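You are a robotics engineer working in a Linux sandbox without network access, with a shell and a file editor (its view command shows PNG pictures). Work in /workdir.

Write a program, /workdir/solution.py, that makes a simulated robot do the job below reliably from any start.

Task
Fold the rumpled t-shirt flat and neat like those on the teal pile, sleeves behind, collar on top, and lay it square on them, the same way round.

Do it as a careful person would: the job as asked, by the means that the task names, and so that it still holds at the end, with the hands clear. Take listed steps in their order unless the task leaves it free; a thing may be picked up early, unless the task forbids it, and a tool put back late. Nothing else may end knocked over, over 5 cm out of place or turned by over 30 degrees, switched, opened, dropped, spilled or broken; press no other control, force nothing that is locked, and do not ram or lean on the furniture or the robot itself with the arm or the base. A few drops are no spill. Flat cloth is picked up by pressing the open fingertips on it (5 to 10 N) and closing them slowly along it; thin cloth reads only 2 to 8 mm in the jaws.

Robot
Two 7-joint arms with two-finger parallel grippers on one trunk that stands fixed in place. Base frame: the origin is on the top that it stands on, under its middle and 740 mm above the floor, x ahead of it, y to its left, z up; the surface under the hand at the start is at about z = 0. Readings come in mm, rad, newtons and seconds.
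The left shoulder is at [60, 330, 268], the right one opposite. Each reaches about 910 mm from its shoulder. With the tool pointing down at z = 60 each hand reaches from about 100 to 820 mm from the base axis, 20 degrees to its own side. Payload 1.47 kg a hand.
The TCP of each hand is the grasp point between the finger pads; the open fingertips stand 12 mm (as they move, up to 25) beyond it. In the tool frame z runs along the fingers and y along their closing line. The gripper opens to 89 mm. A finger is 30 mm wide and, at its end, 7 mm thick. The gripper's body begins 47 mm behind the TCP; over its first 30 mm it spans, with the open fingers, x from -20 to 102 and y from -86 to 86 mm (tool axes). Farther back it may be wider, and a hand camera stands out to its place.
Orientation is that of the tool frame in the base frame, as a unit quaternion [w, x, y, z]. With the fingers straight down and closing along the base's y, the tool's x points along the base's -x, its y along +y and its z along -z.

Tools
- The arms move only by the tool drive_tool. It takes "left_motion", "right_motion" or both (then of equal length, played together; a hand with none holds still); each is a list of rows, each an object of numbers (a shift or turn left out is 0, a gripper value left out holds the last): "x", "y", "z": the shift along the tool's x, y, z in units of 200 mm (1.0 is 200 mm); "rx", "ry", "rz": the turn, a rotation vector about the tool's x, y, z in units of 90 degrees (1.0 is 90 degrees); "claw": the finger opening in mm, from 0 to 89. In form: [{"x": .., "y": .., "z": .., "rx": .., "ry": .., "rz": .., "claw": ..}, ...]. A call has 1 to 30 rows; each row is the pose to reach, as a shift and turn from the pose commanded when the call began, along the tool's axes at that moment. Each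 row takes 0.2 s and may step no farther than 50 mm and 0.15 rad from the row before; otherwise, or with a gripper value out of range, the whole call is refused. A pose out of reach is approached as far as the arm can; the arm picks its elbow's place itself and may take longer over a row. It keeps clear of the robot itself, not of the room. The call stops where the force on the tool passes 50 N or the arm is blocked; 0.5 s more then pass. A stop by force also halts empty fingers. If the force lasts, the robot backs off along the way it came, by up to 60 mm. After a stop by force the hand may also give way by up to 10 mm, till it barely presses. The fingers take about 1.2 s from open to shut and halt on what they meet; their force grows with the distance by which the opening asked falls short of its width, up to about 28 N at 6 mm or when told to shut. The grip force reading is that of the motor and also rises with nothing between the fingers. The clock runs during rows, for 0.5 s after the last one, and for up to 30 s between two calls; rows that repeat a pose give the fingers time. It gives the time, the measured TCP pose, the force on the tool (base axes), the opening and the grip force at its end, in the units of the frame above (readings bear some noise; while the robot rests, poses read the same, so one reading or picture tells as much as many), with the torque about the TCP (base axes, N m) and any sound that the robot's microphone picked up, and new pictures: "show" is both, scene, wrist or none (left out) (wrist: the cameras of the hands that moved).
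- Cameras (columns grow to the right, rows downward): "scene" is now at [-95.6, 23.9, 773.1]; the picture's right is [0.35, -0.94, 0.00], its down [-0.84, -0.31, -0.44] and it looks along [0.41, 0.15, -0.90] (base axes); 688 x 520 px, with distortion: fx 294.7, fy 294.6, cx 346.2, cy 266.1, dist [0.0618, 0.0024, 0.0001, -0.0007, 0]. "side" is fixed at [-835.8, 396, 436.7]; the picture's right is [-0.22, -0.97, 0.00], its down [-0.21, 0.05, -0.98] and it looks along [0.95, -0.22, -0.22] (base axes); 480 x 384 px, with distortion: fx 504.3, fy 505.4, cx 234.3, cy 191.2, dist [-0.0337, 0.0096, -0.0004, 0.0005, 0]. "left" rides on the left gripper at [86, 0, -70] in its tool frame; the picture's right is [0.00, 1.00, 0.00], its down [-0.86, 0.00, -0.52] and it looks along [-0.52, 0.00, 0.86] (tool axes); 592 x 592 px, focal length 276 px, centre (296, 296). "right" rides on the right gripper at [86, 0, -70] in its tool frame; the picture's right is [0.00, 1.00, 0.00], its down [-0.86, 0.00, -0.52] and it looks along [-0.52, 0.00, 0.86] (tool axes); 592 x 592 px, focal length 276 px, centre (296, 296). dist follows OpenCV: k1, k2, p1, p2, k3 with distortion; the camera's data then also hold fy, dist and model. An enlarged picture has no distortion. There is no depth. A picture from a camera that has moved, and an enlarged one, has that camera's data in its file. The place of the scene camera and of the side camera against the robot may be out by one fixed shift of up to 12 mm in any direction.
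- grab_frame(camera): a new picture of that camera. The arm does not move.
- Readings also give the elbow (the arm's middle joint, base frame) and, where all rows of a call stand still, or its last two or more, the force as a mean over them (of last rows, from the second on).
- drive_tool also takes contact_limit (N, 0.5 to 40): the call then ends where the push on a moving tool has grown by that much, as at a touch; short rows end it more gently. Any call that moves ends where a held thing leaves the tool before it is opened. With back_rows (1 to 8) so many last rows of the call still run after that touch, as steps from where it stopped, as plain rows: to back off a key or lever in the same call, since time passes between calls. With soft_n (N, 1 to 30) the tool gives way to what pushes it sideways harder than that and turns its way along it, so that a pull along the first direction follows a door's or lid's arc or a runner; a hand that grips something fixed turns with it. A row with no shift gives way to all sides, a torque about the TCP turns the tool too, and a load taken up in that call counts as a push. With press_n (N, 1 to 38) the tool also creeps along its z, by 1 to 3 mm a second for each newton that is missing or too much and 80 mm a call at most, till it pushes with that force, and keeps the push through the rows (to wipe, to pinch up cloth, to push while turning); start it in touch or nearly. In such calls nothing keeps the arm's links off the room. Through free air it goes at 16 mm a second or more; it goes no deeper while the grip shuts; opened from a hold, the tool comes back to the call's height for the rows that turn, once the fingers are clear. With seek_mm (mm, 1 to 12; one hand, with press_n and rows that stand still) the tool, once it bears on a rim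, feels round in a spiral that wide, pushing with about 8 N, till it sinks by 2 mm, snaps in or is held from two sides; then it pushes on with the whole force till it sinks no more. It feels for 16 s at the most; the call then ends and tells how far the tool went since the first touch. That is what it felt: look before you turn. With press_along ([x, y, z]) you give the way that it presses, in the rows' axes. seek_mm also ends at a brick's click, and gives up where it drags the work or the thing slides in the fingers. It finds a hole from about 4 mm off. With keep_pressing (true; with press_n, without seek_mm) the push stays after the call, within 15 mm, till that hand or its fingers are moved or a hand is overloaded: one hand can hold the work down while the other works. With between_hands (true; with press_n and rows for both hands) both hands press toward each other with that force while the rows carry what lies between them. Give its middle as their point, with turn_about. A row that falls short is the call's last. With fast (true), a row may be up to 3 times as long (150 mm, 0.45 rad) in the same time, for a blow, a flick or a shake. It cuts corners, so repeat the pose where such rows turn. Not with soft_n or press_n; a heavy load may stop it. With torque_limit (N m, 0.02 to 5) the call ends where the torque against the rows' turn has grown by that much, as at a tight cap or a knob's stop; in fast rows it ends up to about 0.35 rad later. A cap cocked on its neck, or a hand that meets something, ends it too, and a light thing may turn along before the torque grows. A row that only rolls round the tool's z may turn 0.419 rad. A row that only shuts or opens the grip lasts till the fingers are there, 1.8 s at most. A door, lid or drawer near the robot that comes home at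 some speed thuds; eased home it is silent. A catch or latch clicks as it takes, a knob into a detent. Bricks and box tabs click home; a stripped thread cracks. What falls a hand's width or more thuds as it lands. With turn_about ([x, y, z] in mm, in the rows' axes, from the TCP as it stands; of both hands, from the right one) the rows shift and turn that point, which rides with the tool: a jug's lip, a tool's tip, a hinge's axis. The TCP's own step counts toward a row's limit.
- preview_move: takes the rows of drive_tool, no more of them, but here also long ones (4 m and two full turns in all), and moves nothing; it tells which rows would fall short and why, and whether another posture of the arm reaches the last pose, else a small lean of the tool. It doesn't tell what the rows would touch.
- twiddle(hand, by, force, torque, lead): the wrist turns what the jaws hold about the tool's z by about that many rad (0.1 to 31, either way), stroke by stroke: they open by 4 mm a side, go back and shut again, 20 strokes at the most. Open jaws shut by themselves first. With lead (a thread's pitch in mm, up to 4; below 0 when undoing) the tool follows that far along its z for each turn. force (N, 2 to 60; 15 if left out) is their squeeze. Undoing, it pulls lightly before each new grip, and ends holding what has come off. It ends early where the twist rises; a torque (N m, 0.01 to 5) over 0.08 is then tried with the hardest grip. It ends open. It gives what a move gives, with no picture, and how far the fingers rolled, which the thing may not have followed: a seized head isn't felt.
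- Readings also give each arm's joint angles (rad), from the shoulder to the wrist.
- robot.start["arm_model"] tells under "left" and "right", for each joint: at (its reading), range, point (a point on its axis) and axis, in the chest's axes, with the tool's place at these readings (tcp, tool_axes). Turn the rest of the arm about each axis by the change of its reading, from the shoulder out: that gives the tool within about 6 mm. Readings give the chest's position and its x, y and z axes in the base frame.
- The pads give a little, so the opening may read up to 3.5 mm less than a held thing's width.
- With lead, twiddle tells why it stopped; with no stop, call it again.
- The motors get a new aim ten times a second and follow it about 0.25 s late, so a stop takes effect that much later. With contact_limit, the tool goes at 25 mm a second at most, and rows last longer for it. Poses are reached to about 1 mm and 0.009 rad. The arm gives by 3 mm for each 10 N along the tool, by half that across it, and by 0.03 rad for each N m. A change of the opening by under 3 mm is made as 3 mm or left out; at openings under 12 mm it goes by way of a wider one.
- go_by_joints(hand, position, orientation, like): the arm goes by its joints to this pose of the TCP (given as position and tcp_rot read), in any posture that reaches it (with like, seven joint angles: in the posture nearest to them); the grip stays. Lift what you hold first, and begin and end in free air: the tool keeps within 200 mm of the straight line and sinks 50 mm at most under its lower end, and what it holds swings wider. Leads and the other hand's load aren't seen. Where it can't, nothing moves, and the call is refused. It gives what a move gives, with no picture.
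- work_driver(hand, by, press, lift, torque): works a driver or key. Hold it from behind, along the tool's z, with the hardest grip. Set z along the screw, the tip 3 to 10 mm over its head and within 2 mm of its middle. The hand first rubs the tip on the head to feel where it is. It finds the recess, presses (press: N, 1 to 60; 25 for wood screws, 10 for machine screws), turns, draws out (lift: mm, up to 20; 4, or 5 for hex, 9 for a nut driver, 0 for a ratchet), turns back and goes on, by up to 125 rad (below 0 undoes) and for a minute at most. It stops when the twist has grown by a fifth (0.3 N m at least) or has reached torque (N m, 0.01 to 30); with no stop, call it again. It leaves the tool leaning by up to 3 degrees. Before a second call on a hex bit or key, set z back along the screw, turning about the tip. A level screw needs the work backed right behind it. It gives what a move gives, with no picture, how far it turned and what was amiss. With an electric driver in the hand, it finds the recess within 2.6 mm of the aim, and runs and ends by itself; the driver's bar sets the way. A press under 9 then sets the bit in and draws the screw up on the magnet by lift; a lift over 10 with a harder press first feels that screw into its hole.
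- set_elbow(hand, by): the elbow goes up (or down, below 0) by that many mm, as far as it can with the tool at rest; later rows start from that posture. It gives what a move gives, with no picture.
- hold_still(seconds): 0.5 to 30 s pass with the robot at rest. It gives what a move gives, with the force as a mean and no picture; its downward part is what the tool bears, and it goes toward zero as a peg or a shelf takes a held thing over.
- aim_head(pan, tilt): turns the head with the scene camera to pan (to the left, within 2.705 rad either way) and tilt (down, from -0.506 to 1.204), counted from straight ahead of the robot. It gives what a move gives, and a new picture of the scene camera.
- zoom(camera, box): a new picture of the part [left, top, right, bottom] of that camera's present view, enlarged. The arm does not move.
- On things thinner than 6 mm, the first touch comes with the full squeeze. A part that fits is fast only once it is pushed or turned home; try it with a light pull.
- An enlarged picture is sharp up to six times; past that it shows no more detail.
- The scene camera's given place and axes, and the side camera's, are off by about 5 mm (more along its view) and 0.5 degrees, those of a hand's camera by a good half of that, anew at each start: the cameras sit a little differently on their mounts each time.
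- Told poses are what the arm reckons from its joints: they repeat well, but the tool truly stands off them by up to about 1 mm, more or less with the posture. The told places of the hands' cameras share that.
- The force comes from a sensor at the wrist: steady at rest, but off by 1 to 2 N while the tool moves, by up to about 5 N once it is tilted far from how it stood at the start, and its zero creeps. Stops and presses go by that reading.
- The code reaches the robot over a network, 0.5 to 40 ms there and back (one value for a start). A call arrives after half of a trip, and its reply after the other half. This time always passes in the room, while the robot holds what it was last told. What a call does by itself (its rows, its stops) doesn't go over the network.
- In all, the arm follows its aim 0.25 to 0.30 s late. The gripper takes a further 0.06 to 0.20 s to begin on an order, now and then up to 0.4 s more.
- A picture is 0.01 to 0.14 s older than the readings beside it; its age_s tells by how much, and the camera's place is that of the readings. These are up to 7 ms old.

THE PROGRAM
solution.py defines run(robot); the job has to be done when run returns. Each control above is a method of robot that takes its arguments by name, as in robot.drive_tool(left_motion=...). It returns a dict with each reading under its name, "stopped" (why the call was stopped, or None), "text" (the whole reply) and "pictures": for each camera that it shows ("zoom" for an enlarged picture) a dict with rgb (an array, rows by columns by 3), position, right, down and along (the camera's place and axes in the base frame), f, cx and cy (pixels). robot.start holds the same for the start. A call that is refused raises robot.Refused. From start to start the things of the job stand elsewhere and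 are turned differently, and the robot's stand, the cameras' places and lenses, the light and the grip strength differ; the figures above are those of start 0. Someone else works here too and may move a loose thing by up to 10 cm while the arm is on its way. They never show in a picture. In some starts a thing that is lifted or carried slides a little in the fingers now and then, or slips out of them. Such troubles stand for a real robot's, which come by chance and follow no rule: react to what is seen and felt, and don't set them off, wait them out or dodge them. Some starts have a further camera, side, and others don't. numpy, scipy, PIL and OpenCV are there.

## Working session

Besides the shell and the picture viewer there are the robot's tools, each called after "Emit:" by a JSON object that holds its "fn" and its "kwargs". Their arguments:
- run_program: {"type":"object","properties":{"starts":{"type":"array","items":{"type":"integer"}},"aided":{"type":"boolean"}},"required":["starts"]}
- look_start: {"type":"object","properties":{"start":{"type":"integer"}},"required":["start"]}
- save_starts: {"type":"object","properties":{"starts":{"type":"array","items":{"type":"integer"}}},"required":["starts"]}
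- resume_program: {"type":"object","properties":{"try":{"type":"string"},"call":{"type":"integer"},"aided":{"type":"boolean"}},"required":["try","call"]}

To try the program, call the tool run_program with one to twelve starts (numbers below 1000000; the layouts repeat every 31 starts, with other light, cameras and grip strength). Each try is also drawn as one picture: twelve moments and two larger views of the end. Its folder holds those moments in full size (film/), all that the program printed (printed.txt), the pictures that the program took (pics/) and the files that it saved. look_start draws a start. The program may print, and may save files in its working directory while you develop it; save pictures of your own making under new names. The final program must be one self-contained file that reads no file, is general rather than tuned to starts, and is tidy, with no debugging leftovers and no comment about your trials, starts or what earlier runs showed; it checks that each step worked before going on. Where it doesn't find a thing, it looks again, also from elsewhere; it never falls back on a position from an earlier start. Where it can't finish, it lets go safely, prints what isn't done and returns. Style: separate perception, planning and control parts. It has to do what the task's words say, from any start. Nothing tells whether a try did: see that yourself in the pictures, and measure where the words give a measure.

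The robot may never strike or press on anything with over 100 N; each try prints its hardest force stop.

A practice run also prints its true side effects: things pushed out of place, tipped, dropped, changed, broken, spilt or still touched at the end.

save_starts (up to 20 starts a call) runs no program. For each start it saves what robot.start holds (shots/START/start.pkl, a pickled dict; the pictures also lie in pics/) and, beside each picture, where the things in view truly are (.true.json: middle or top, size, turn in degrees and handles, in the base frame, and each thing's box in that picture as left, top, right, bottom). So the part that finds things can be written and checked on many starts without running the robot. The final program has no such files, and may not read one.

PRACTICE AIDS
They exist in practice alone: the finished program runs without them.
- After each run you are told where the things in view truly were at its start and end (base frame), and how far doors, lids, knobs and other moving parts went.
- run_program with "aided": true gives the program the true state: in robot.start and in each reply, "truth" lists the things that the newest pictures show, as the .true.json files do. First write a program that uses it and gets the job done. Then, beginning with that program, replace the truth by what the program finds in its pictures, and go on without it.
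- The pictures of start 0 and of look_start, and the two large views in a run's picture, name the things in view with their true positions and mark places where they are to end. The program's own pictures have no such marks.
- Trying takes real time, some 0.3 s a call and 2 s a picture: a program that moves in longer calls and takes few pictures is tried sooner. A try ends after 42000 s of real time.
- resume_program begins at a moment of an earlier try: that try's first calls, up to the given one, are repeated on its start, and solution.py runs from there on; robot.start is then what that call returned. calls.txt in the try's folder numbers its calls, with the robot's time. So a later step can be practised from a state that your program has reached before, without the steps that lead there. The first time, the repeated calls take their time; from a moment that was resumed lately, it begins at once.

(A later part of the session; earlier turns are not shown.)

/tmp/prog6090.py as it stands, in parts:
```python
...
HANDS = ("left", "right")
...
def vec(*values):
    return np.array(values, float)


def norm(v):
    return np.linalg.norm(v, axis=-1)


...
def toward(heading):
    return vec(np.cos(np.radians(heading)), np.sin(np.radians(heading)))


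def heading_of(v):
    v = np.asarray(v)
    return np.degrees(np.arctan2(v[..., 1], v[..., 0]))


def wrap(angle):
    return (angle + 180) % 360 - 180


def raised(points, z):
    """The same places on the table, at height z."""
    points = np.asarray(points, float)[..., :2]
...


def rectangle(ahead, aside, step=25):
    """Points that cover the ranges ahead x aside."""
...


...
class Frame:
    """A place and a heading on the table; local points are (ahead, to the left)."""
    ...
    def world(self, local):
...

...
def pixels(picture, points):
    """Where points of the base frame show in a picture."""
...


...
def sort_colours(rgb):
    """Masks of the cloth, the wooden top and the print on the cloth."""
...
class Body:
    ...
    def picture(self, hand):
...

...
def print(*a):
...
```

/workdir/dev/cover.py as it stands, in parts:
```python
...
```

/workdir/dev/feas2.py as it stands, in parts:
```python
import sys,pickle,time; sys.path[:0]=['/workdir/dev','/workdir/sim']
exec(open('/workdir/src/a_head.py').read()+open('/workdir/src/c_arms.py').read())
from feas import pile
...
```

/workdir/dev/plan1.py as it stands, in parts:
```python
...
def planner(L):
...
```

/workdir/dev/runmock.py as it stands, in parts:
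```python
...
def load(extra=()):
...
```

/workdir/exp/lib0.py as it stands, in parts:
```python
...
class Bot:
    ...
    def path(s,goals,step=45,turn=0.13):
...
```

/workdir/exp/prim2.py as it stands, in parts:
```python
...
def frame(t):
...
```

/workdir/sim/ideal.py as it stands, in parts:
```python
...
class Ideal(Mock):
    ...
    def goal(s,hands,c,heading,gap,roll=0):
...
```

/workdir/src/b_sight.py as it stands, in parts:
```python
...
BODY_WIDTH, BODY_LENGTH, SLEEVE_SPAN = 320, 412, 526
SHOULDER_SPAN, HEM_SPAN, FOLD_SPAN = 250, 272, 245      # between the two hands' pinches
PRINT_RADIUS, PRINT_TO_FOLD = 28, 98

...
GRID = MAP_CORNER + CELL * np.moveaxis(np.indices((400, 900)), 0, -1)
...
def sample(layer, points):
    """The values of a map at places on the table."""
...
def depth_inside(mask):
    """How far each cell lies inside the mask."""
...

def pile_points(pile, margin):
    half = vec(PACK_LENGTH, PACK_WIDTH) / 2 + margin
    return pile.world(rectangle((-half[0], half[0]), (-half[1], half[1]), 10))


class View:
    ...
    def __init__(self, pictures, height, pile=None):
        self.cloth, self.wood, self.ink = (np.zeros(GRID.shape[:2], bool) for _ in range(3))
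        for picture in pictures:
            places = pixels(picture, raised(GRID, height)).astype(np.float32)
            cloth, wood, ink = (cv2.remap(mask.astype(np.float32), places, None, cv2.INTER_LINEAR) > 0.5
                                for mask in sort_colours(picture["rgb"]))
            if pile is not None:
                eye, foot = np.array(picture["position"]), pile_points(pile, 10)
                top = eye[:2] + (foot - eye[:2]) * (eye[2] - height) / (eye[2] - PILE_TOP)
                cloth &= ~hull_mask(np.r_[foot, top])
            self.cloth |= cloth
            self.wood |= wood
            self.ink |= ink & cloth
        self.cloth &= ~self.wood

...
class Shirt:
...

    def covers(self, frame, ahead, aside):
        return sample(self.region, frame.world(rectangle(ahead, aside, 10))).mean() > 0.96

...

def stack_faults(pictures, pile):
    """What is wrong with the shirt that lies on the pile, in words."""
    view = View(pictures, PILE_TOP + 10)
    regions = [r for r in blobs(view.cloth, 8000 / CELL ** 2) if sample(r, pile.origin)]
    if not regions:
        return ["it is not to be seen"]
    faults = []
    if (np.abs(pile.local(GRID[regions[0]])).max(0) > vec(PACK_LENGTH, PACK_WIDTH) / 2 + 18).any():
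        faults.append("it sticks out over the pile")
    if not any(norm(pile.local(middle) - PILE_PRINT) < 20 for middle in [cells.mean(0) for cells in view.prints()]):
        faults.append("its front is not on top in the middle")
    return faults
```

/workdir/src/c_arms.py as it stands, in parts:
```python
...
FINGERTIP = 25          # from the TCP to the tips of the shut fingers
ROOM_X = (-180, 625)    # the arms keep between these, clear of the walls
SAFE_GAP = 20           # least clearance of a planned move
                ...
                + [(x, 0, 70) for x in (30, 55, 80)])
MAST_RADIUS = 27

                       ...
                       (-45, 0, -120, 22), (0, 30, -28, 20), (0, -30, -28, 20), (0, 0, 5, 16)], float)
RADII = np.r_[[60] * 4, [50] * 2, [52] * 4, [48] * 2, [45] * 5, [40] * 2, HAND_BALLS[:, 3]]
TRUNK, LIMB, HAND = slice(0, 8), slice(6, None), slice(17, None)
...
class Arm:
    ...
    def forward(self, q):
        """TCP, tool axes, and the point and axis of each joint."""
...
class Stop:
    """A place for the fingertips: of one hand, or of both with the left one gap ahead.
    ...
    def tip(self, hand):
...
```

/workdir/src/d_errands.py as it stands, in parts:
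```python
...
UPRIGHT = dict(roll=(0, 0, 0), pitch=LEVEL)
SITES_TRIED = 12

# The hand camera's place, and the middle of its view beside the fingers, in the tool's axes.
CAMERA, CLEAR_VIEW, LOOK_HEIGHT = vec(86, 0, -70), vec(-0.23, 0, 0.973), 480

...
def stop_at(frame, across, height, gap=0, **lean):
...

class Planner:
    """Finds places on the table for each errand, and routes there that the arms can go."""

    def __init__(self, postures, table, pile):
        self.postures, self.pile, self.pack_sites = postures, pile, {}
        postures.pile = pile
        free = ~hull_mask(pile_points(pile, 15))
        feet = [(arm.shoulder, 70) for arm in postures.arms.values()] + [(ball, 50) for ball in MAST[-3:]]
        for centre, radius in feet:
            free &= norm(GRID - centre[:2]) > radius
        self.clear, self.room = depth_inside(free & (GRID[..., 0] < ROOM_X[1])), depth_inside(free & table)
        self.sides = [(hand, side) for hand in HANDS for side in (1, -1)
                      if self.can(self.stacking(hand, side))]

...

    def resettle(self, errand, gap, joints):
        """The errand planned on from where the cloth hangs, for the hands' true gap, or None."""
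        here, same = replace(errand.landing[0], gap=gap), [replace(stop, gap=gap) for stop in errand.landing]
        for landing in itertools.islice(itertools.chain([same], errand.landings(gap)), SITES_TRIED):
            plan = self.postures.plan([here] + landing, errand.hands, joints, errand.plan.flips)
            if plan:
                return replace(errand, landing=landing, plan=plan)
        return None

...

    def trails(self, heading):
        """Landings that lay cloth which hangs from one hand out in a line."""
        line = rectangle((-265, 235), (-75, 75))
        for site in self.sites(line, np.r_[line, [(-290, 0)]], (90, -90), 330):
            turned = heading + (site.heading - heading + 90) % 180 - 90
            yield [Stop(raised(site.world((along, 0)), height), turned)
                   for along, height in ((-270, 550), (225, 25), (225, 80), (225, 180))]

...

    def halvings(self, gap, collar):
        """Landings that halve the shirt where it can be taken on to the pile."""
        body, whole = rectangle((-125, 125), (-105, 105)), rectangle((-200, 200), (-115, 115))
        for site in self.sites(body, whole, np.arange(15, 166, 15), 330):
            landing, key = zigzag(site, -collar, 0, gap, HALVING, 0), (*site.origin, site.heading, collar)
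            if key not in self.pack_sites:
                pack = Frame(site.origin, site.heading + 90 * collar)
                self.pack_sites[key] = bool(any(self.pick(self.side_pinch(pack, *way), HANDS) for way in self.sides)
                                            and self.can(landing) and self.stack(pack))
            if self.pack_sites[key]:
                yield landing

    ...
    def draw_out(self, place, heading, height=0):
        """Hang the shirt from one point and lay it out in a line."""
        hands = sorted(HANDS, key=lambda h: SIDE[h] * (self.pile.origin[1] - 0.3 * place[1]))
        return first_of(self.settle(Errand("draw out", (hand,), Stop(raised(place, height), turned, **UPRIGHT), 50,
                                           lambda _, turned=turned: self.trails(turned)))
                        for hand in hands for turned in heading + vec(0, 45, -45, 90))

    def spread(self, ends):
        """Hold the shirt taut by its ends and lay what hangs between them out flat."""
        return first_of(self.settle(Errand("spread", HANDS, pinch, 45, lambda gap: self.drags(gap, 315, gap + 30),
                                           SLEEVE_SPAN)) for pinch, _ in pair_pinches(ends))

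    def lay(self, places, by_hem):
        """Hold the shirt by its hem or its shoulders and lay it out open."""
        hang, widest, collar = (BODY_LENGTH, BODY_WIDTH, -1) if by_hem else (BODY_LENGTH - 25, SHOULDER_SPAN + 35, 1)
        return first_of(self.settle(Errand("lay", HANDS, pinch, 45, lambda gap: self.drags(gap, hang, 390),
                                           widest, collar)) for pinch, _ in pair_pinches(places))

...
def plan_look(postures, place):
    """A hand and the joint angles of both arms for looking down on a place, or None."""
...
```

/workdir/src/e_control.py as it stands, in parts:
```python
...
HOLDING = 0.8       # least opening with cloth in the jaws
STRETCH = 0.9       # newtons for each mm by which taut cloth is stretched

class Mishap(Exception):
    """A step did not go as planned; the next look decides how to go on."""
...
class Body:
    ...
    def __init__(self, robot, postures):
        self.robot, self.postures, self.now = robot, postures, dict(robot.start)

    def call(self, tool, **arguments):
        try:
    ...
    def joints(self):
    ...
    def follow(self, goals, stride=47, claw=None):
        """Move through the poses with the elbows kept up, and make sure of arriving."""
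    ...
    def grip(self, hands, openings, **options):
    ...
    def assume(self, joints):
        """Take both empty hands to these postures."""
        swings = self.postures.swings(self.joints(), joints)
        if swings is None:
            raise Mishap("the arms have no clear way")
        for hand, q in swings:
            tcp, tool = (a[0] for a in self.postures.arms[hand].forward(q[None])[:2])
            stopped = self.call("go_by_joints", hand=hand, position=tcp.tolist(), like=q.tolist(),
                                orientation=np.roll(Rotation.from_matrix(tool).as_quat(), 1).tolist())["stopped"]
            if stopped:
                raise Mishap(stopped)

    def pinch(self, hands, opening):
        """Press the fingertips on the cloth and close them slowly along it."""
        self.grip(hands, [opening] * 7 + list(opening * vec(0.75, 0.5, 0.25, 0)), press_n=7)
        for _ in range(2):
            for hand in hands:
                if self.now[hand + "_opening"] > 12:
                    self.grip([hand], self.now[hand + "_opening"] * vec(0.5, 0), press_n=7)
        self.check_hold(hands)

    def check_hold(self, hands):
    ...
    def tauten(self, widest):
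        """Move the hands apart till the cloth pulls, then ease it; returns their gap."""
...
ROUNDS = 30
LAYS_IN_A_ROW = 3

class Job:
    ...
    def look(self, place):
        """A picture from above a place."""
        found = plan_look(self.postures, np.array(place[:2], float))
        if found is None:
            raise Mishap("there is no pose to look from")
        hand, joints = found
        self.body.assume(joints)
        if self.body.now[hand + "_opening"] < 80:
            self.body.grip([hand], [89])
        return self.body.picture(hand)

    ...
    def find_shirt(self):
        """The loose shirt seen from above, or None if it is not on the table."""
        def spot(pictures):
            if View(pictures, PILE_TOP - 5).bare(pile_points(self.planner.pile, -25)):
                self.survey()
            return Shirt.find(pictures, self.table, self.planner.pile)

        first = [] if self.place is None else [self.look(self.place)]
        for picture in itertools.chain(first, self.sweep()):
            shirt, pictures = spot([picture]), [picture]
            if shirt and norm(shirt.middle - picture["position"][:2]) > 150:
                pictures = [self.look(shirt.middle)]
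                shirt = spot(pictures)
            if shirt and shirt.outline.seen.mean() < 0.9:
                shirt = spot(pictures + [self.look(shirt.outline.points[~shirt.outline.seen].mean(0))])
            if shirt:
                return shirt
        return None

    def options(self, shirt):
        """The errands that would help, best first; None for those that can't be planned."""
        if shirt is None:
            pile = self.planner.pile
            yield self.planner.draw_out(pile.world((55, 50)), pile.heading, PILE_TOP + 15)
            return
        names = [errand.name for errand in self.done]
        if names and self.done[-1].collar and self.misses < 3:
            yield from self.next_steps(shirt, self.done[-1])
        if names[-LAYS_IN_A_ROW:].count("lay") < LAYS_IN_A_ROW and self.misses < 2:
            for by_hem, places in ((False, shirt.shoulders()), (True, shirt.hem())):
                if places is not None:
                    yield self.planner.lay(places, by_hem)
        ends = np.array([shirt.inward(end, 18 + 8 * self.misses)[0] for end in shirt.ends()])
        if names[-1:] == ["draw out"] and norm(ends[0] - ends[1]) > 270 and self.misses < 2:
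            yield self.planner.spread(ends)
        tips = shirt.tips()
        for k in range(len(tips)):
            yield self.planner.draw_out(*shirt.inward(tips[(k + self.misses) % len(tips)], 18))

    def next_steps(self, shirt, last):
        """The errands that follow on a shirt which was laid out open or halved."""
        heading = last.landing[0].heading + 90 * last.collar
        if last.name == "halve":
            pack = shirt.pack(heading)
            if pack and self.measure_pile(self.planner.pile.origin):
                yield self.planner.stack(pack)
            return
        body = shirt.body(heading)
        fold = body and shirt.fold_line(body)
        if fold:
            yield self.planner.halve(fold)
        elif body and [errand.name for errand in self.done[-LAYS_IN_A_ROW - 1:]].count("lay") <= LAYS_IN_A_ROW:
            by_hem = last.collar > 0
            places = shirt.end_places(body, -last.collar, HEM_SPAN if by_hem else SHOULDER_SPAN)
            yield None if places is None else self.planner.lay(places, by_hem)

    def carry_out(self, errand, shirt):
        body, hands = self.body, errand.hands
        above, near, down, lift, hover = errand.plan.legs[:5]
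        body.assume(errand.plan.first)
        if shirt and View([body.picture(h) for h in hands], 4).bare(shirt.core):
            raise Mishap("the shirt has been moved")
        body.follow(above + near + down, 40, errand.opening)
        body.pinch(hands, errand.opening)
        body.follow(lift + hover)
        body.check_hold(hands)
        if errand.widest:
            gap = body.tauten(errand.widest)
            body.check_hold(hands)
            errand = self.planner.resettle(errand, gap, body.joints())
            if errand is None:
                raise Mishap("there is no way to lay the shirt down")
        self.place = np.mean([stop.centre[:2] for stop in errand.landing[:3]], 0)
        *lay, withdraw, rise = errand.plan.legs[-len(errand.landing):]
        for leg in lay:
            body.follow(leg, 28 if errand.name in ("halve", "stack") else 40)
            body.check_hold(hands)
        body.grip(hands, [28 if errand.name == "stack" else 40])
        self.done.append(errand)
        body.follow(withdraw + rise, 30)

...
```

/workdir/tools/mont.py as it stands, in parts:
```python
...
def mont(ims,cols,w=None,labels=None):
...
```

View /workdir/view/a.png

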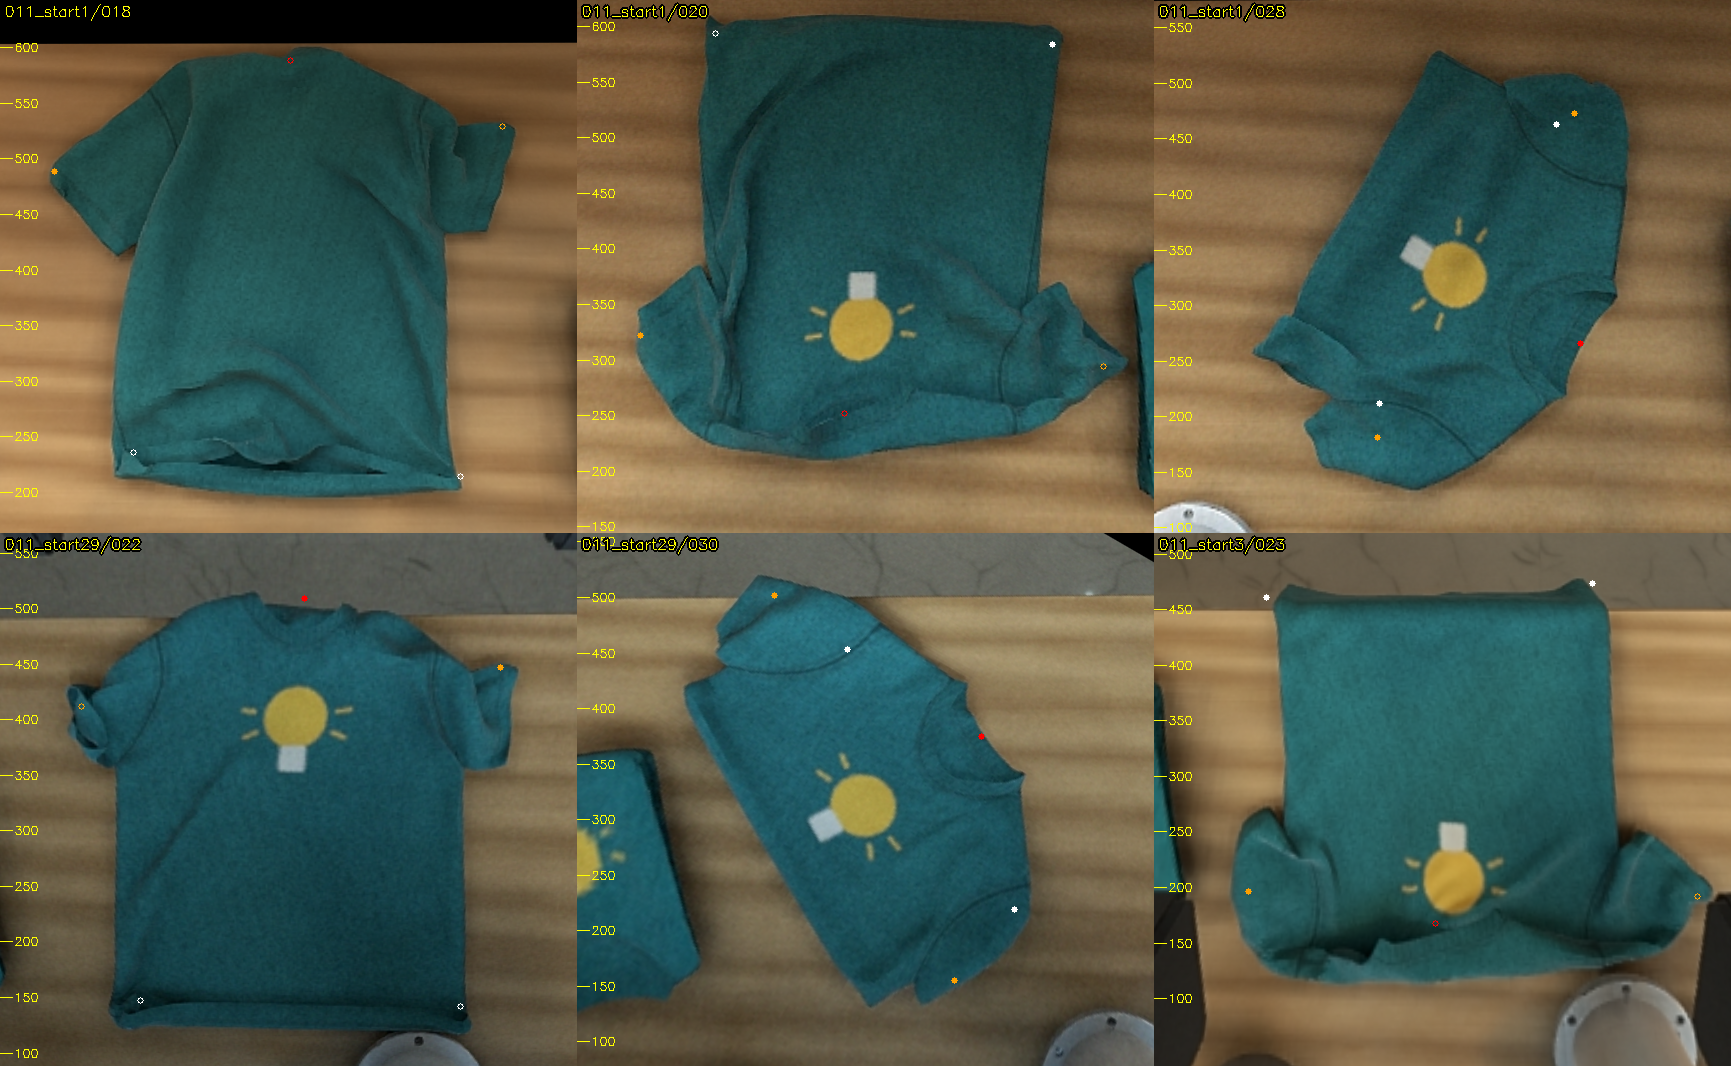

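```bash
cd /workdir; python - <<'EOF'
import re,glob
for f in sorted(glob.glob('runs/01[01]_start*/log.txt'),key=lambda f:(int(f.split('start')[1].split('/')[0]),f)):
    out=[];name=''
    for l in open(f):
        m=re.search(r'ERRAND (draw out|\w+)',l)
        if m: name=m.group(1)[:2]
        if 'pinched' in l:
            o=re.findall(r'(-?[\d.]+)\] o=([\d.]+)',l); out.append(name+':'+'/'.join(f"{b}({float(a):.0f})" for a,b in o if float(b)<20))
    print(f[5:16],' '.join(out))
EOF
sed -n 1,60p sim/cloth.py | cut -c1-170
```

```text
010_start0/ dr: dr:12.9(18) dr:4.8(3) sp:8.2(4)/4.1(3) ha:6.1(12)/6.1(6)
010_start1/ dr:4.1(3) sp:4.1(3)/3.2(2) dr:5.3(0) sp:7.7(1)/3.6(1) ha:3.2(3)/3.2(2) st:5.3(9)/4.8(7)
011_start1/ dr:4.8(3) sp:4.8(3)/6.5(5) dr:5.6(8) dr:4.4(2) sp:4.1(6)/3.6(4) la:3.2(4)/3.2(2) la:3.6(5)/3.2(6) ha:6.0(3)/3.6(2) st:4.1(9)/4.4(5)
010_start2/ dr:4.0(-0) sp:6.8(9)/5.2(2) dr:4.8(7) sp:4.0(8)/3.2(2) dr:5.6(8) sp:2.8(4)/5.2(6) dr:4.4(8) sp:4.0(4)/4.4(7) dr:4.4(5)
011_start2/ dr:4.0(-0) dr:4.8(4) sp:6.4(10)/4.0(3) la:4.0(3)/3.6(2)
010_start3/ dr:4.7(6) sp:4.7(3)/4.0(-0) dr:3.6(6) sp:6.5(3)/6.5(3) dr:3.6(6) sp:4.0(2)/4.3(-0) ha:8.6(6)/3.6(2) dr:3.6(4) sp:4.0(2)/4.7(1)
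011_start3/ dr:4.0(6) dr:6.5(8) sp:6.5(4)/6.5(6) dr:4.7(7) sp:4.0(0)/4.0(4) dr:3.6(-0) sp:3.6(0)/4.0(3) la:3.2(3)/3.6(5) ha:4.0(2)/3.6(5)
010_start4/ 
011_start4/ dr:4.1(-0) dr:6.7(4) sp:6.7(3)/3.7(2)
010_start7/ dr:4.0(6) sp:4.0(3)/3.6(2) dr:4.3(-0) sp:4.0(3)/4.0(0) dr:3.1(6) sp:4.3(3)/3.6(2) ha:3.6(2)/3.1(2) dr:4.0(2) sp:6.0(3)/3.6(2)
011_start7/ dr:4.0(6) dr:6.5(5) la:4.0(3)/4.3(5) la:3.1(5)/4.0(6) la:3.1(4)/4.8(4) dr:4.0(7) dr:6.0(2) sp:4.0(1)/4.3(2) la:4.0(5)/3.6(5)
011_start10 dr:4.1(-0) sp:7.5(5)/5.2(4) dr:3.2(6) sp:6.4(1)/3.5(3) dr:4.1(2) sp:3.5(-1)/4.9(3) la:5.2(3)/2.9(2) dr:4.1(8) dr:4.3(2)
010_start12 dr:4.1(3) sp:3.5(2)/3.5(-0) dr:4.1(-0) tu:4.9(6)/3.2(-0) dr:4.1(10) sp:4.9(2)/5.1(4) dr:2.4(3) sp:4.1(3)/3.5(1) dr:3.5(6)
011_start12 dr:4.3(3) sp:7.3(4)/6.8(5) dr:7.6(6) dr:5.7(2) sp:5.9(-0)/5.9(2) dr:6.5(3) sp:6.5(-0)/4.1(3)
010_start13 
011_start16 dr:3.9(-0) sp:5.9(6)/4.7(4) la:4.3(3)/4.3(2) la:3.5(2)/3.5(2) la:9.0(4)/2.7(4) dr:3.5(7) sp:3.9(-0)/4.3(2) dr:4.3(-0) la:3.5(2)/3.1(7)
010_start22 dr:4.1(3) sp:3.2(0)/4.9(-1) dr: dr: dr:2.3(3) sp:4.1(2)/3.2(-0) dr:6.4(8) sp:4.3(1)/4.3(3) dr:4.3(6)
011_start22 dr:4.1(-0) sp:4.3(7)/6.1(4) dr:5.2(6) dr:4.9(7) sp:4.3(1)/3.5(2) la:4.3(3)/3.2(4) la:3.5(3)/6.1(4) la:3.5(4)/4.1(2) la:3.2(4)/3.2(2)
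010_start25 dr:4.0(-0) sp:4.0(1)/3.6(0) tu:4.0(5)/4.3(2) dr:5.6(1) sp:5.6(2)/5.2(0) dr:3.6(9) sp:3.6(2)/4.9(2) ha:3.2(4)/2.9(8) tu:4.3(3)/4.0(2)
011_start25 dr:4.3(0) sp:7.2(4)/4.3(4) dr:4.9(6) sp:5.2(3)/4.9(3) dr:4.3(6) sp:4.9(2)/3.6(5) dr:4.0(0) sp:6.5(2)/2.9(5) dr:4.0(6)
011_start26 dr:4.1(7) sp:4.3(1)/4.3(6) dr:4.1(2) sp:4.3(5)/5.2(3) la:3.5(2)/4.1(5) la:3.5(5)/4.1(8) dr:4.3(7) sp:6.1(4)/4.9(3) dr:4.1(3)
010_start28 dr:3.7(3) sp: dr:3.7(3) sp:3.9(2)/3.9(3) tu:4.8(6)/3.7(2) ha:3.2(3)/3.2(2) st:3.7(6)/6.9(8)
010_start29 dr:6.4(1) sp:4.4(2)/5.2(1) dr:4.8(-0) sp:4.4(3)/5.2(-0) dr:5.2(7) sp:4.4(3)/3.2(-0) dr:3.6(6) sp:4.4(2)/4.8(-0) dr:
011_start29 dr:4.8(6) sp:4.0(3)/6.0(5) la:3.6(1)/4.4(11) dr:5.6(4) sp:5.2(2)/4.0(2) la:3.6(1)/4.0(2) ha:3.6(2)/3.6(5) st:6.4(6)/6.4(9)
import numpy as np, cv2
from jit import jit
@jit
def step(X:'V',P:'V',W:'F',U:'V',n:'i',E:'I',ne:'i',D:'I',nd:'i',B:'I',KB:'F',nb:'i',C:'I',nc:'i',K:'F',G:'V',BX:'V',nbx:'i',ns:'i'):
    for it in range(ns):
        g=G[0]
        k=K[0]
        for i in range(n):
            a=X[i]
            w=W[i]
            X[i]=a+((a-P[i])*k+g)*w+U[i]*(1.0-w)
            P[i]=a
        k=K[1]
        for m in range(0,nb,3):
            i=B[m]
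            j=B[m+1]
            l=B[m+2]
            a=X[i]
            b=X[j]
            c=X[l]
            d=P[i]+P[l]-P[j]-P[j]
            d=d*KB[m]+(a+c-b-b-d)*k
            X[i]=a-d*W[i]
            X[l]=c-d*W[l]
            X[j]=b+(d+d)*W[j]
        r=K[3]
        for m in range(0,nd,2):
            i=D[m]
            j=D[m+1]
            a=X[i]
            b=X[j]
            d=b-a
            d=d*(max(1.0-r*rsqrt(dot(d,d)+0.001),0.0)*K[4])
            X[i]=a+d*W[i]
            X[j]=b-d*W[j]
        r=K[2]
        for m in range(0,ne,2):
            i=E[m]
            j=E[m+1]
            a=X[i]
            b=X[j]
            d=b-a
            d=d*(0.5-0.5*r*rsqrt(dot(d,d)+0.001))
            X[i]=a+d*W[i]
            X[j]=b-d*W[j]
        r=K[5]
        k=r*r
        for m in range(0,nc,2):
            i=C[m]
            j=C[m+1]
            a=X[i]
            b=X[j]
            d=b-a
            w=dot(d,d)
            if w<k:
                c=rsqrt(w+0.001)
                d=d*c
                w=min(r-w*c,K[9])*0.5
                c=b-P[j]-a+P[i]
                g=dot(c,d)
```

```bash
cd /workdir; cat > /tmp/h1.py <<'EOF'
import sys; sys.path.insert(0,'/workdir/dev'); from looks import *
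def hanging(picture, left, right):
    across, down = np.meshgrid(np.linspace(0.1, 0.9, 50), np.arange(30, 370, 4))
    places = pixels(picture, left + across[..., None] * (right - left) - down[..., None] * vec(0, 0, 1)).astype(np.float32)
    return [cv2.remap(m.astype(np.float32), places, None, cv2.INTER_LINEAR) > 0.5 for m in sort_colours(picture["rgb"])], cv2.remap(picture['rgb'],places,None,cv2.INTER_LINEAR)
ims=[];lab=[]
for folder in sorted(glob.glob('/workdir/runs/011_start*')):
    L=open(folder+'/log.txt').read().split('ERRAND')[1:]; L=[l for l in L if l.startswith(' lay') and l.count('held')>1]
    for f,l in zip(sorted(glob.glob(folder+'/*lay_scene.png')),L):
        h=[x for x in l.split('\n') if 'held' in x][1]; a,b=[np.array(list(map(float,x.split()))) for x in re.findall(r'[lr]: \[([^\]]*)\]',h)]
        p=load(f)['pic']; k=408/p['rgb'].shape[1]
        p=dict(p,rgb=cv2.resize(p['rgb'],None,fx=k,fy=k,interpolation=cv2.INTER_AREA),f=p['f']*k,cx=p['cx']*k,cy=p['cy']*k)
        (c,w,i),rgb=hanging(p,a,b); print(f[14:],c.mean().round(2),c[-12:].mean().round(2),i.sum())
        ims.append(cv2.resize(np.hstack([rgb[...,::-1],np.dstack([c,c,i]).astype(np.uint8)*255]),None,fx=2.5,fy=2.5)); lab.append(f[23:-14])
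cv2.imwrite('/workdir/view/a.png',mont(ims,7,250,lab))
EOF
python /tmp/h1.py
```

```text
011_start1/017_lay_scene.png 1.0 1.0 153
011_start1/019_lay_scene.png 1.0 1.0 0
011_start10/021_lay_scene.png 0.93 0.61 90
011_start16/010_lay_scene.png 0.89 0.52 0
011_start16/012_lay_scene.png 1.0 1.0 142
011_start16/015_lay_scene.png 0.87 0.38 0
011_start16/023_lay_scene.png 0.65 0.0 0
011_start2/016_lay_scene.png 0.94 0.67 112
011_start22/018_lay_scene.png 0.97 0.8 113
011_start22/021_lay_scene.png 0.92 0.44 0
011_start22/023_lay_scene.png 1.0 0.96 67
011_start22/026_lay_scene.png 0.99 0.94 0
011_start26/014_lay_scene.png 0.92 0.99 0
011_start26/016_lay_scene.png 0.92 0.46 56
011_start29/012_lay_scene.png 0.89 0.59 0
011_start29/020_lay_scene.png 1.0 1.0 0
011_start3/021_lay_scene.png 1.0 1.0 0
011_start7/010_lay_scene.png 0.84 0.44 142
011_start7/012_lay_scene.png 0.98 0.87 153
011_start7/014_lay_scene.png 0.95 0.68 141
011_start7/022_lay_scene.png 0.97 0.75 127
```

View /workdir/view/a.png

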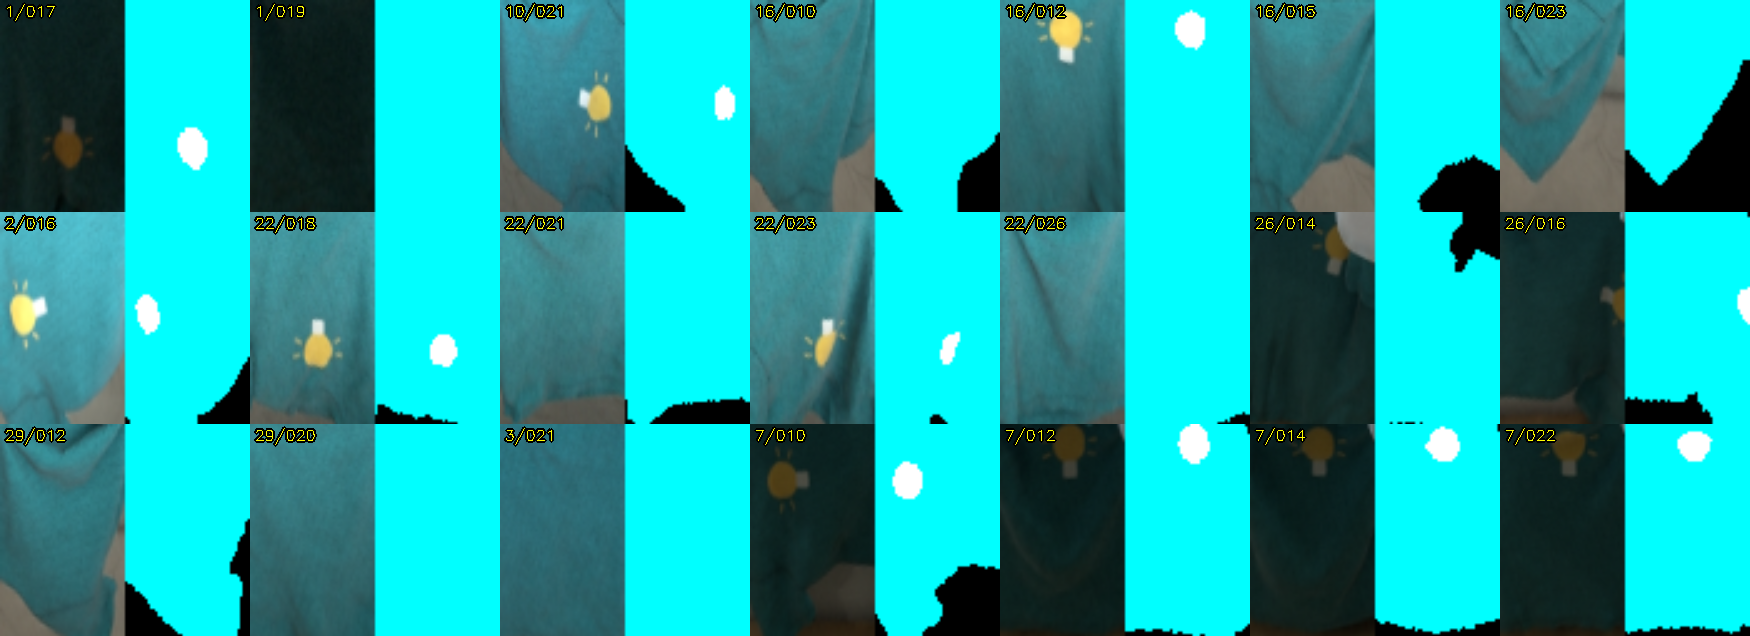

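```bash
cd /workdir; python - <<'EOF'
import re
def sub(f,a,b):
    s=open(f).read(); assert s.count(a)==1,(f,a,s.count(a)); open(f,'w').write(s.replace(a,b))
B,C,D,E=('src/b_sight.py','src/c_arms.py','src/d_errands.py','src/e_control.py')
sub(B,"PRINT_RADIUS, PRINT_TO_FOLD = 28, 98","PRINT_RADIUS, PRINT_TO_FOLD = 28, 76")
sub(B,'''def pile_points(pile, margin):''','''def colours_at(picture, points):
    """The masks of sort_colours at a grid of points in the base frame."""
    places = pixels(picture, points).astype(np.float32)
    return [cv2.remap(mask.astype(np.float32), places, None, cv2.INTER_LINEAR) > 0.5
            for mask in sort_colours(picture["rgb"])]


def pile_points(pile, margin):''')
sub(B,'''            places = pixels(picture, raised(GRID, height)).astype(np.float32)
            cloth, wood, ink = (cv2.remap(mask.astype(np.float32), places, None, cv2.INTER_LINEAR) > 0.5
                                for mask in sort_colours(picture["rgb"]))
''','''            cloth, wood, ink = colours_at(picture, raised(GRID, height))
''')
sub(B,'''def stack_faults(''','''def hanging(picture, left, right):
    """How far the shirt hangs down between two points, and whether it shows its whole back."""
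    across, down = np.meshgrid(np.linspace(0.1, 0.9, 50), np.arange(30, BODY_LENGTH + 15, 4))
    cloth, _, ink = colours_at(picture, left + across[..., None] * (right - left) - down[..., None] * vec(0, 0, 1))
    length = max(down[cloth.mean(1) > 0.2, 0], default=BODY_LENGTH)
    return max(length, 300), cloth[down < 325].mean() > 0.97 and ink.sum() < 20


def stack_faults(''')
sub(B,'''    def covers(self, frame''','''    def hidden(self):
        """The points of the outline that lie on the table and were not seen against it."""
        return self.outline.points[~self.outline.seen & (sample(depth_inside(self.table), self.outline.points) > 15)]

    def covers(self, frame''')
sub(C,"ROOM_X = (-180, 625)","ROOM_X = (-170, 625)")
sub(C,"MAST_RADIUS = 27","MAST_RADIUS = 18")
sub(C,"RADII = np.r_[[60] * 4, [50] * 2,","RADII = np.r_[[78] * 4, [72] * 2,")
sub(D,'''SITES_TRIED = 12
''','''SITES_TRIED = 12
FARTHEST = 560      # for cloth that both hands are to pick up again
OVERHANG = 100      # that the open shirt may hang over the table's far edge
''')
sub(D,'''class Planner:''','''def drag(site, gap, hang, depth):
    """A landing that sets the cloth's lower edge down up to so far beyond the site, and draws the rest to it.

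    What finds no room is heaped under the hands.
    """
    depth, top = min(depth, hang - 15), hang + 20
    path = [(-depth, top), (0, max(top - 1.08 * depth, 30)), (0, 25), (0, 80), (-25, 180)]
    return [stop_at(site, across, height, gap) for across, height in path]


class Planner:''')
sub(D,'''        self.clear, self.room = depth_inside(free & (GRID[..., 0] < ROOM_X[1])), depth_inside(free & table)
''','''        self.clear = depth_inside(free & (GRID[..., 0] < ROOM_X[1]))
        self.room = depth_inside(free & table & (GRID[..., 0] < FARTHEST))
''')
sub(D,'''    def resettle(self, errand, gap, joints):
        """The errand planned on from where the cloth hangs, for the hands' true gap, or None."""
        here, same = replace(errand.landing[0], gap=gap), [replace(stop, gap=gap) for stop in errand.landing]
        for landing in itertools.islice(itertools.chain([same], errand.landings(gap)), SITES_TRIED):
            plan = self.postures.plan([here] + landing, errand.hands, joints, errand.plan.flips)
''','''    def resettle(self, errand, gap, joints, hang=None, front_up=False):
        """The errand planned on from where the cloth hangs, for the hands' true gap, or None.

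        A drag is fitted to the length that hangs.  A shirt that will land front up is not
        taken by its far end again, so that end may hang over the table's edge.
        """
        same = [replace(stop, gap=gap) for stop in errand.landing]
        site = Frame(same[-3].centre[:2], same[-3].heading)
        depth = norm(same[0].centre[:2] - site.origin)
        fitted = [drag(site, gap, hang, depth + more) for more in {front_up * OVERHANG, 0} if hang][::-1]
        for landing in itertools.islice(itertools.chain(fitted, [same], errand.landings(gap)), SITES_TRIED):
            plan = self.postures.plan(same[:1] + landing, errand.hands, joints, errand.plan.flips)
''')
sub(D,'''        fitted = [drag(site, gap, hang, depth + more) for more in {front_up * OVERHANG, 0} if hang][::-1]
''','''        extras = (OVERHANG, OVERHANG / 2, 0) if front_up else (0,)
        fitted = [drag(site, gap, hang, depth + extra) for extra in extras] if hang else []
''')
s=open(D).read()
a=s.index("    def trails(self"); b=s.index("    def halvings(")
s=s[:a]+'''    def trails(self, heading, outward):
        """Landings that lay cloth out in a line behind the tip by which it hangs from one hand."""
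        line = rectangle((-225, 235), (-75, 75))
        headings = [h for h in (90, -90, 70, -70, 110, -110) if abs(wrap(h - outward)) <= 110]
        for site in self.sites(line, np.r_[line, rectangle((-280, 280), (-40, 40))], headings, 320):
            yield [Stop(raised(site.world((along, 0)), height), heading + wrap(site.heading - outward))
                   for along, height in ((-270, 550), (225, 25), (225, 80), (225, 180))]

    def drags(self, gap, hang, width):
        """Landings that draw the cloth toward the robot, the longest first."""
        for depth in np.arange(hang - 15, 180, -20):
            sites = self.sites(rectangle((-gap / 2, gap / 2), (35 - depth, 10)),
                               rectangle((-width / 2, width / 2), (-depth, 35)), (90, 75, 105), 260)
            landings = (drag(site, gap, hang, depth) for site in sites)
            yield from itertools.islice(filter(self.can, itertools.islice(landings, 8)), 3)

'''+s[b:]
open(D,'w').write(s)
sub(D,"self.trails(turned)))","self.trails(turned, heading)))")
sub(D,"self.drags(gap, 315, gap + 30)","self.drags(gap, 300, gap + 30)")
sub(D,"(BODY_LENGTH - 25, SHOULDER_SPAN + 35, 1)","(BODY_LENGTH - 15, SHOULDER_SPAN + 35, 1)")
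sub(E,'''        for hand, q in swings:
            tcp, tool = (a[0] for a in self.postures.arms[hand].forward(q[None])[:2])
            stopped = self.call("go_by_joints", hand=hand, position=tcp.tolist(), like=q.tolist(),
                                orientation=np.roll(Rotation.from_matrix(tool).as_quat(), 1).tolist())["stopped"]
            if stopped:
                raise Mishap(stopped)

    def pinch(self, hands, opening):
        """Press the fingertips on the cloth and close them slowly along it."""
        self.grip(hands, [opening] * 7 + list(opening * vec(0.75, 0.5, 0.25, 0)), press_n=7)
''','''        for hand, goal in swings:
            self.swing(hand, goal)

    def swing(self, hand, goal):
        """Go to a posture by the joints, or by rows along the same way if the robot finds none."""
        tcps, tools = self.postures.arms[hand].forward(np.linspace(self.joints()[hand], goal, 9)[1:])[:2]
        try:
            stopped = self.call("go_by_joints", hand=hand, position=tcps[-1].tolist(), like=goal.tolist(),
                                orientation=np.roll(Rotation.from_matrix(tools[-1]).as_quat(), 1).tolist())["stopped"]
        except Mishap:
            stopped = self.follow([{hand: pose} for pose in zip(tcps, tools)])
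        if stopped:
            raise Mishap(stopped)

    def glance(self, point):
        """A picture from the head, turned toward a point."""
        sight = point - self.head
        return self.call("aim_head", pan=np.radians(heading_of(sight)).item(),
                         tilt=min(np.arctan2(-sight[2], norm(sight[:2])).item(), 1.2))["pictures"]["scene"]

    def pinch(self, hands, opening, force=7):
        """Press the fingertips on the cloth and close them slowly along it."""
        self.grip(hands, [opening] * 7 + list(opening * vec(0.75, 0.5, 0.25, 0)), press_n=force)
''')
sub(E,'''vec(0.5, 0), press_n=7)
        self.check_hold(hands)
''','''vec(0.5, 0), press_n=force)
        self.check_hold(hands)

    def take_both_layers(self, hands):
        """Pinch again, wider and harder, with each hand that has only the upper layer."""
        for opening in (56, 66):
            thin = [h for h in hands if self.now[h + "_opening"] < TWO_LAYERS]
            if thin:
                self.grip(thin, [opening])
                self.pinch(thin, opening, 10)
''')
sub(E,'''        self.robot, self.postures, self.now = robot, postures, dict(robot.start)
''','''        self.robot, self.postures, self.now = robot, postures, dict(robot.start)
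        self.head = np.array(robot.start["pictures"]["scene"]["position"])
''')
sub(E,'''STRETCH = 0.9''','''TWO_LAYERS = 5.0    # and with both layers of the halved shirt
STRETCH = 0.9''')
sub(E,'''        found = plan_look(self.postures, np.array(place[:2], float))
''','''        found = plan_look(self.postures, place[:2] + 25 * min(self.misses, 2) * toward(130 * self.misses))
''')
sub(E,'''            if shirt and shirt.outline.seen.mean() < 0.9:
                shirt = spot(pictures + [self.look(shirt.outline.points[~shirt.outline.seen].mean(0))])
''','''            if shirt and len(shirt.hidden()) > 0.1 * len(shirt.outline.points):
                shirt = spot(pictures + [self.look(shirt.hidden().mean(0))])
''')
sub(E,'''        body.follow(lift + hover)
        body.check_hold(hands)
        if errand.widest:
            gap = body.tauten(errand.widest)
            body.check_hold(hands)
            errand = self.planner.resettle(errand, gap, body.joints())
            if errand is None:
                raise Mishap("there is no way to lay the shirt down")
        self.place = np.mean([stop.centre[:2] for stop in errand.landing[:3]], 0)
''','''        if errand.name == "stack":
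            body.take_both_layers(hands)
        body.follow(lift + hover)
        body.check_hold(hands)
        if errand.widest:
            errand = self.adjust(errand)
        self.place = (errand.landing[0].centre + errand.landing[-3].centre)[:2] / 2
''')
sub(E,'''    def carry_out(self''','''    def adjust(self, errand):
        """Draw the hanging shirt taut, and fit the landing to how it hangs."""
        body, hang = self.body, ()
        gap = body.tauten(errand.widest)
        body.check_hold(HANDS)
        if errand.name == "lay":
            left, right = body.tip("left"), body.tip("right")
            hang = hanging(body.glance((left + right) / 2 - (0, 0, 200)), left, right)
        errand = self.planner.resettle(errand, gap, body.joints(), *hang)
        if errand is None:
            raise Mishap("there is no way to lay the shirt down")
        return errand

    def carry_out(self''')
sub(E,'''        elif body and [errand.name for errand in self.done[-LAYS_IN_A_ROW - 1:]].count("lay") <= LAYS_IN_A_ROW:''','''        elif body and self.lays_in_a_row() < MOST_LAYS + 2:''')
sub(E,'''        if names[-LAYS_IN_A_ROW:].count("lay") < LAYS_IN_A_ROW and self.misses < 2:''','''        if self.lays_in_a_row() < MOST_LAYS and self.misses < 2:''')
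sub(E,"LAYS_IN_A_ROW = 3","MOST_LAYS = 3       # in a row, before the shirt is drawn out anew")
sub(E,'''    def options(self, shirt):''','''    def lays_in_a_row(self):
        return len(list(itertools.takewhile(lambda errand: errand.name == "lay", self.done[::-1])))

    def options(self, shirt):''')
EOF
sed -i 's/self.drags(275,412,390)/self.drags(275,412,390)/' dev/cover.py; (timeout 570 python dev/cover.py 0 > /tmp/c0.txt 2>&1 &  timeout 570 python dev/cover.py 1 > /tmp/c1.txt 2>&1; wait); sort -n /tmp/c0.txt /tmp/c1.txt
```

```text
0 650 [239. -53.] 6 ['l1', 'r1', 'r-1'] [(([374.0, 304.0], 90), 6, 3), (([347.0, 388.0], 15), 145, 85)] drag ([575.0, 285.0, 432.0], [178.0, 285.0, 30.0], 1)
1 650 [ 290. -231.] 2 ['l1', 'r1'] [(([336.0, 108.0], 90), 1, 2), (([327.0, 83.0], 150), 17, 18)] drag ([575.0, 88.0, 432.0], [178.0, 88.0, 30.0], 1)
2 500 [318. 348.] -180 ['r1'] [(([334.0, -14.0], 45), 19, 17), (([324.0, 10.0], 90), 20, 1)] drag ([515.0, 10.0, 432.0], [178.0, 10.0, 68.0], 1)
3 450 [270. 149.] -172 ['l1', 'r1'] [(([294.0, -133.0], 15), 22, 14), (([324.0, -206.0], 90), 23, 2)] drag ([446.0, -524.0, 432.0], [140.0, -442.0, 90.0], 1)
4 450 [285. 296.] 174 ['l1', 'r1'] [(([276.0, -113.0], 30), 38, 27), (([324.0, -49.0], 90), 39, 2)] drag ([475.0, -29.0, 432.0], [178.0, -29.0, 111.0], 1)
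5 450 [205. 143.] 167 ['l1', 'r1'] [(None, 113, 43), (([324.0, -226.0], 90), 114, 2)] drag ([446.0, -524.0, 432.0], [140.0, -442.0, 90.0], 1)
6 450 [206. 101.] -159 ['l1', 'r1'] [(([276.0, -152.0], 30), 20, 15), (([324.0, -245.0], 90), 21, 1)] drag ([446.0, -524.0, 432.0], [140.0, -442.0, 90.0], 1)
7 650 [ 268. -238.] 19 ['l1', 'r1'] [(([336.0, 129.0], 105), 3, 2), (([365.0, 24.0], 150), 34, 37)] drag ([575.0, 108.0, 432.0], [178.0, 108.0, 30.0], 1)
8 500 [229.  81.] 155 ['l1', 'l-1', 'r1', 'r-1'] [(([332.0, -200.0], 165), 25, 18), (([324.0, -304.0], 90), 26, 1)] drag ([485.0, -534.0, 432.0], [140.0, -442.0, 46.0], 1)
9 500 [202.  82.] 174 ['l1', 'r1'] [(None, 178, 72), (([324.0, -265.0], 90), 179, 1)] drag ([485.0, -534.0, 432.0], [140.0, -442.0, 46.0], 1)
10 500 [185. 136.] -177 ['l1', 'r1'] [(([333.0, -172.0], 30), 17, 17), (([324.0, -206.0], 90), 18, 1)] drag ([485.0, -534.0, 432.0], [140.0, -442.0, 46.0], 1)
11 500 [195. 499.] 174 [] [(None, 0, 0), (None, 0, 0)] drag ([515.0, 10.0, 432.0], [178.0, 10.0, 68.0], 1)
12 450 [249. 135.] 152 ['l1', 'l-1', 'r1', 'r-1'] [(None, 110, 49), (([324.0, -245.0], 90), 111, 1)] drag ([446.0, -524.0, 432.0], [140.0, -442.0, 90.0], 1)
13 500 [264. 410.] -162 ['r1'] [(([334.0, -14.0], 45), 30, 22), (([324.0, 10.0], 90), 31, 1)] drag ([515.0, 10.0, 432.0], [178.0, 10.0, 68.0], 1)
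14 450 [226.  59.] 159 ['l1', 'l-1', 'r1', 'r-1'] [(None, 85, 33), (([324.0, -304.0], 90), 86, 1)] drag ([446.0, -524.0, 432.0], [140.0, -442.0, 90.0], 1)
15 500 [229.  46.] -156 ['l1', 'l-1', 'r1', 'r-1'] [(([336.0, -304.0], 90), 1, 2), (([327.0, -201.0], 30), 3, 4)] drag ([485.0, -534.0, 432.0], [140.0, -442.0, 46.0], 1)
16 500 [259. 118.] -150 ['l1', 'r1'] [(([333.0, -133.0], 30), 1, 1), (([327.0, -122.0], 30), 2, 1)] drag ([485.0, -534.0, 432.0], [140.0, -442.0, 46.0], 1)
17 500 [283. 148.] 158 ['l1', 'r1', 'r-1'] [(([333.0, -192.0], 30), 11, 9), (([324.0, -226.0], 90), 12, 1)] drag ([485.0, -534.0, 432.0], [140.0, -442.0, 46.0], 1)
18 450 [231. 139.] 164 ['l1', 'l-1', 'r1', 'r-1'] [(None, 113, 38), (([324.0, -226.0], 90), 114, 1)] drag ([446.0, -524.0, 432.0], [140.0, -442.0, 90.0], 1)
19 650 [ 275. -250.] 6 ['l1', 'r1'] [(([336.0, 108.0], 90), 1, 3), (([327.0, 63.0], 150), 17, 20)] drag ([575.0, 88.0, 432.0], [178.0, 88.0, 30.0], 1)
20 400 [130. 500.] -180 [] [(None, 0, 0), (None, 0, 0)] drag ([415.0, 10.0, 432.0], [178.0, 10.0, 176.0], 1)
21 480 [225. 112.] -177 ['l1', 'r1'] [(([332.0, -153.0], 15), 8, 5), (([324.0, -226.0], 90), 9, 1)] drag ([466.0, -529.0, 432.0], [140.0, -442.0, 68.0], 1)
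22 450 [285. 154.] 178 ['l1', 'r1', 'r-1'] [(([294.0, -133.0], 15), 23, 9), (([324.0, -186.0], 90), 24, 1)] drag ([446.0, -524.0, 432.0], [140.0, -442.0, 90.0], 1)
23 500 [226.  33.] 176 ['l1', 'r1', 'r-1'] [(None, 149, 51), (([324.0, -304.0], 90), 150, 1)] drag ([485.0, -534.0, 432.0], [140.0, -442.0, 46.0], 1)
24 500 [205. 105.] 170 ['l1', 'r1'] [(None, 187, 58), (([324.0, -245.0], 90), 188, 1)] drag ([485.0, -534.0, 432.0], [140.0, -442.0, 46.0], 1)
25 500 [272. 210.] -150 ['l1', 'r1'] [(([333.0, -74.0], 30), 5, 3), (([324.0, -149.0], 105), 6, 1)] drag ([485.0, -534.0, 432.0], [140.0, -442.0, 46.0], 1)
26 650 [ 242. -106.] 5 ['l1', 'r1'] [(([336.0, 244.0], 75), 3, 2), (([347.0, 388.0], 15), 194, 126)] drag ([575.0, 226.0, 432.0], [178.0, 226.0, 30.0], 0)
27 500 [248.  76.] 153 ['l1', 'l-1', 'r1', 'r-1'] [(([332.0, -200.0], 165), 22, 12), (([324.0, -304.0], 90), 23, 1)] drag ([485.0, -534.0, 432.0], [140.0, -442.0, 46.0], 1)
28 500 [328. 222.] 179 ['l1', 'r1'] [(([333.0, -113.0], 30), 20, 16), (([324.0, -108.0], 90), 21, 1)] drag ([515.0, -108.0, 432.0], [178.0, -108.0, 68.0], 1)
29 500 [240. 135.] -167 ['l1', 'r1'] [(([333.0, -133.0], 30), 7, 3), (([324.0, -206.0], 90), 8, 1)] drag ([485.0, -534.0, 432.0], [140.0, -442.0, 46.0], 1)
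30 500 [265. 497.] -149 [] [(None, 0, 0), (None, 0, 0)] drag ([515.0, 10.0, 432.0], [178.0, 10.0, 68.0], 1)
```

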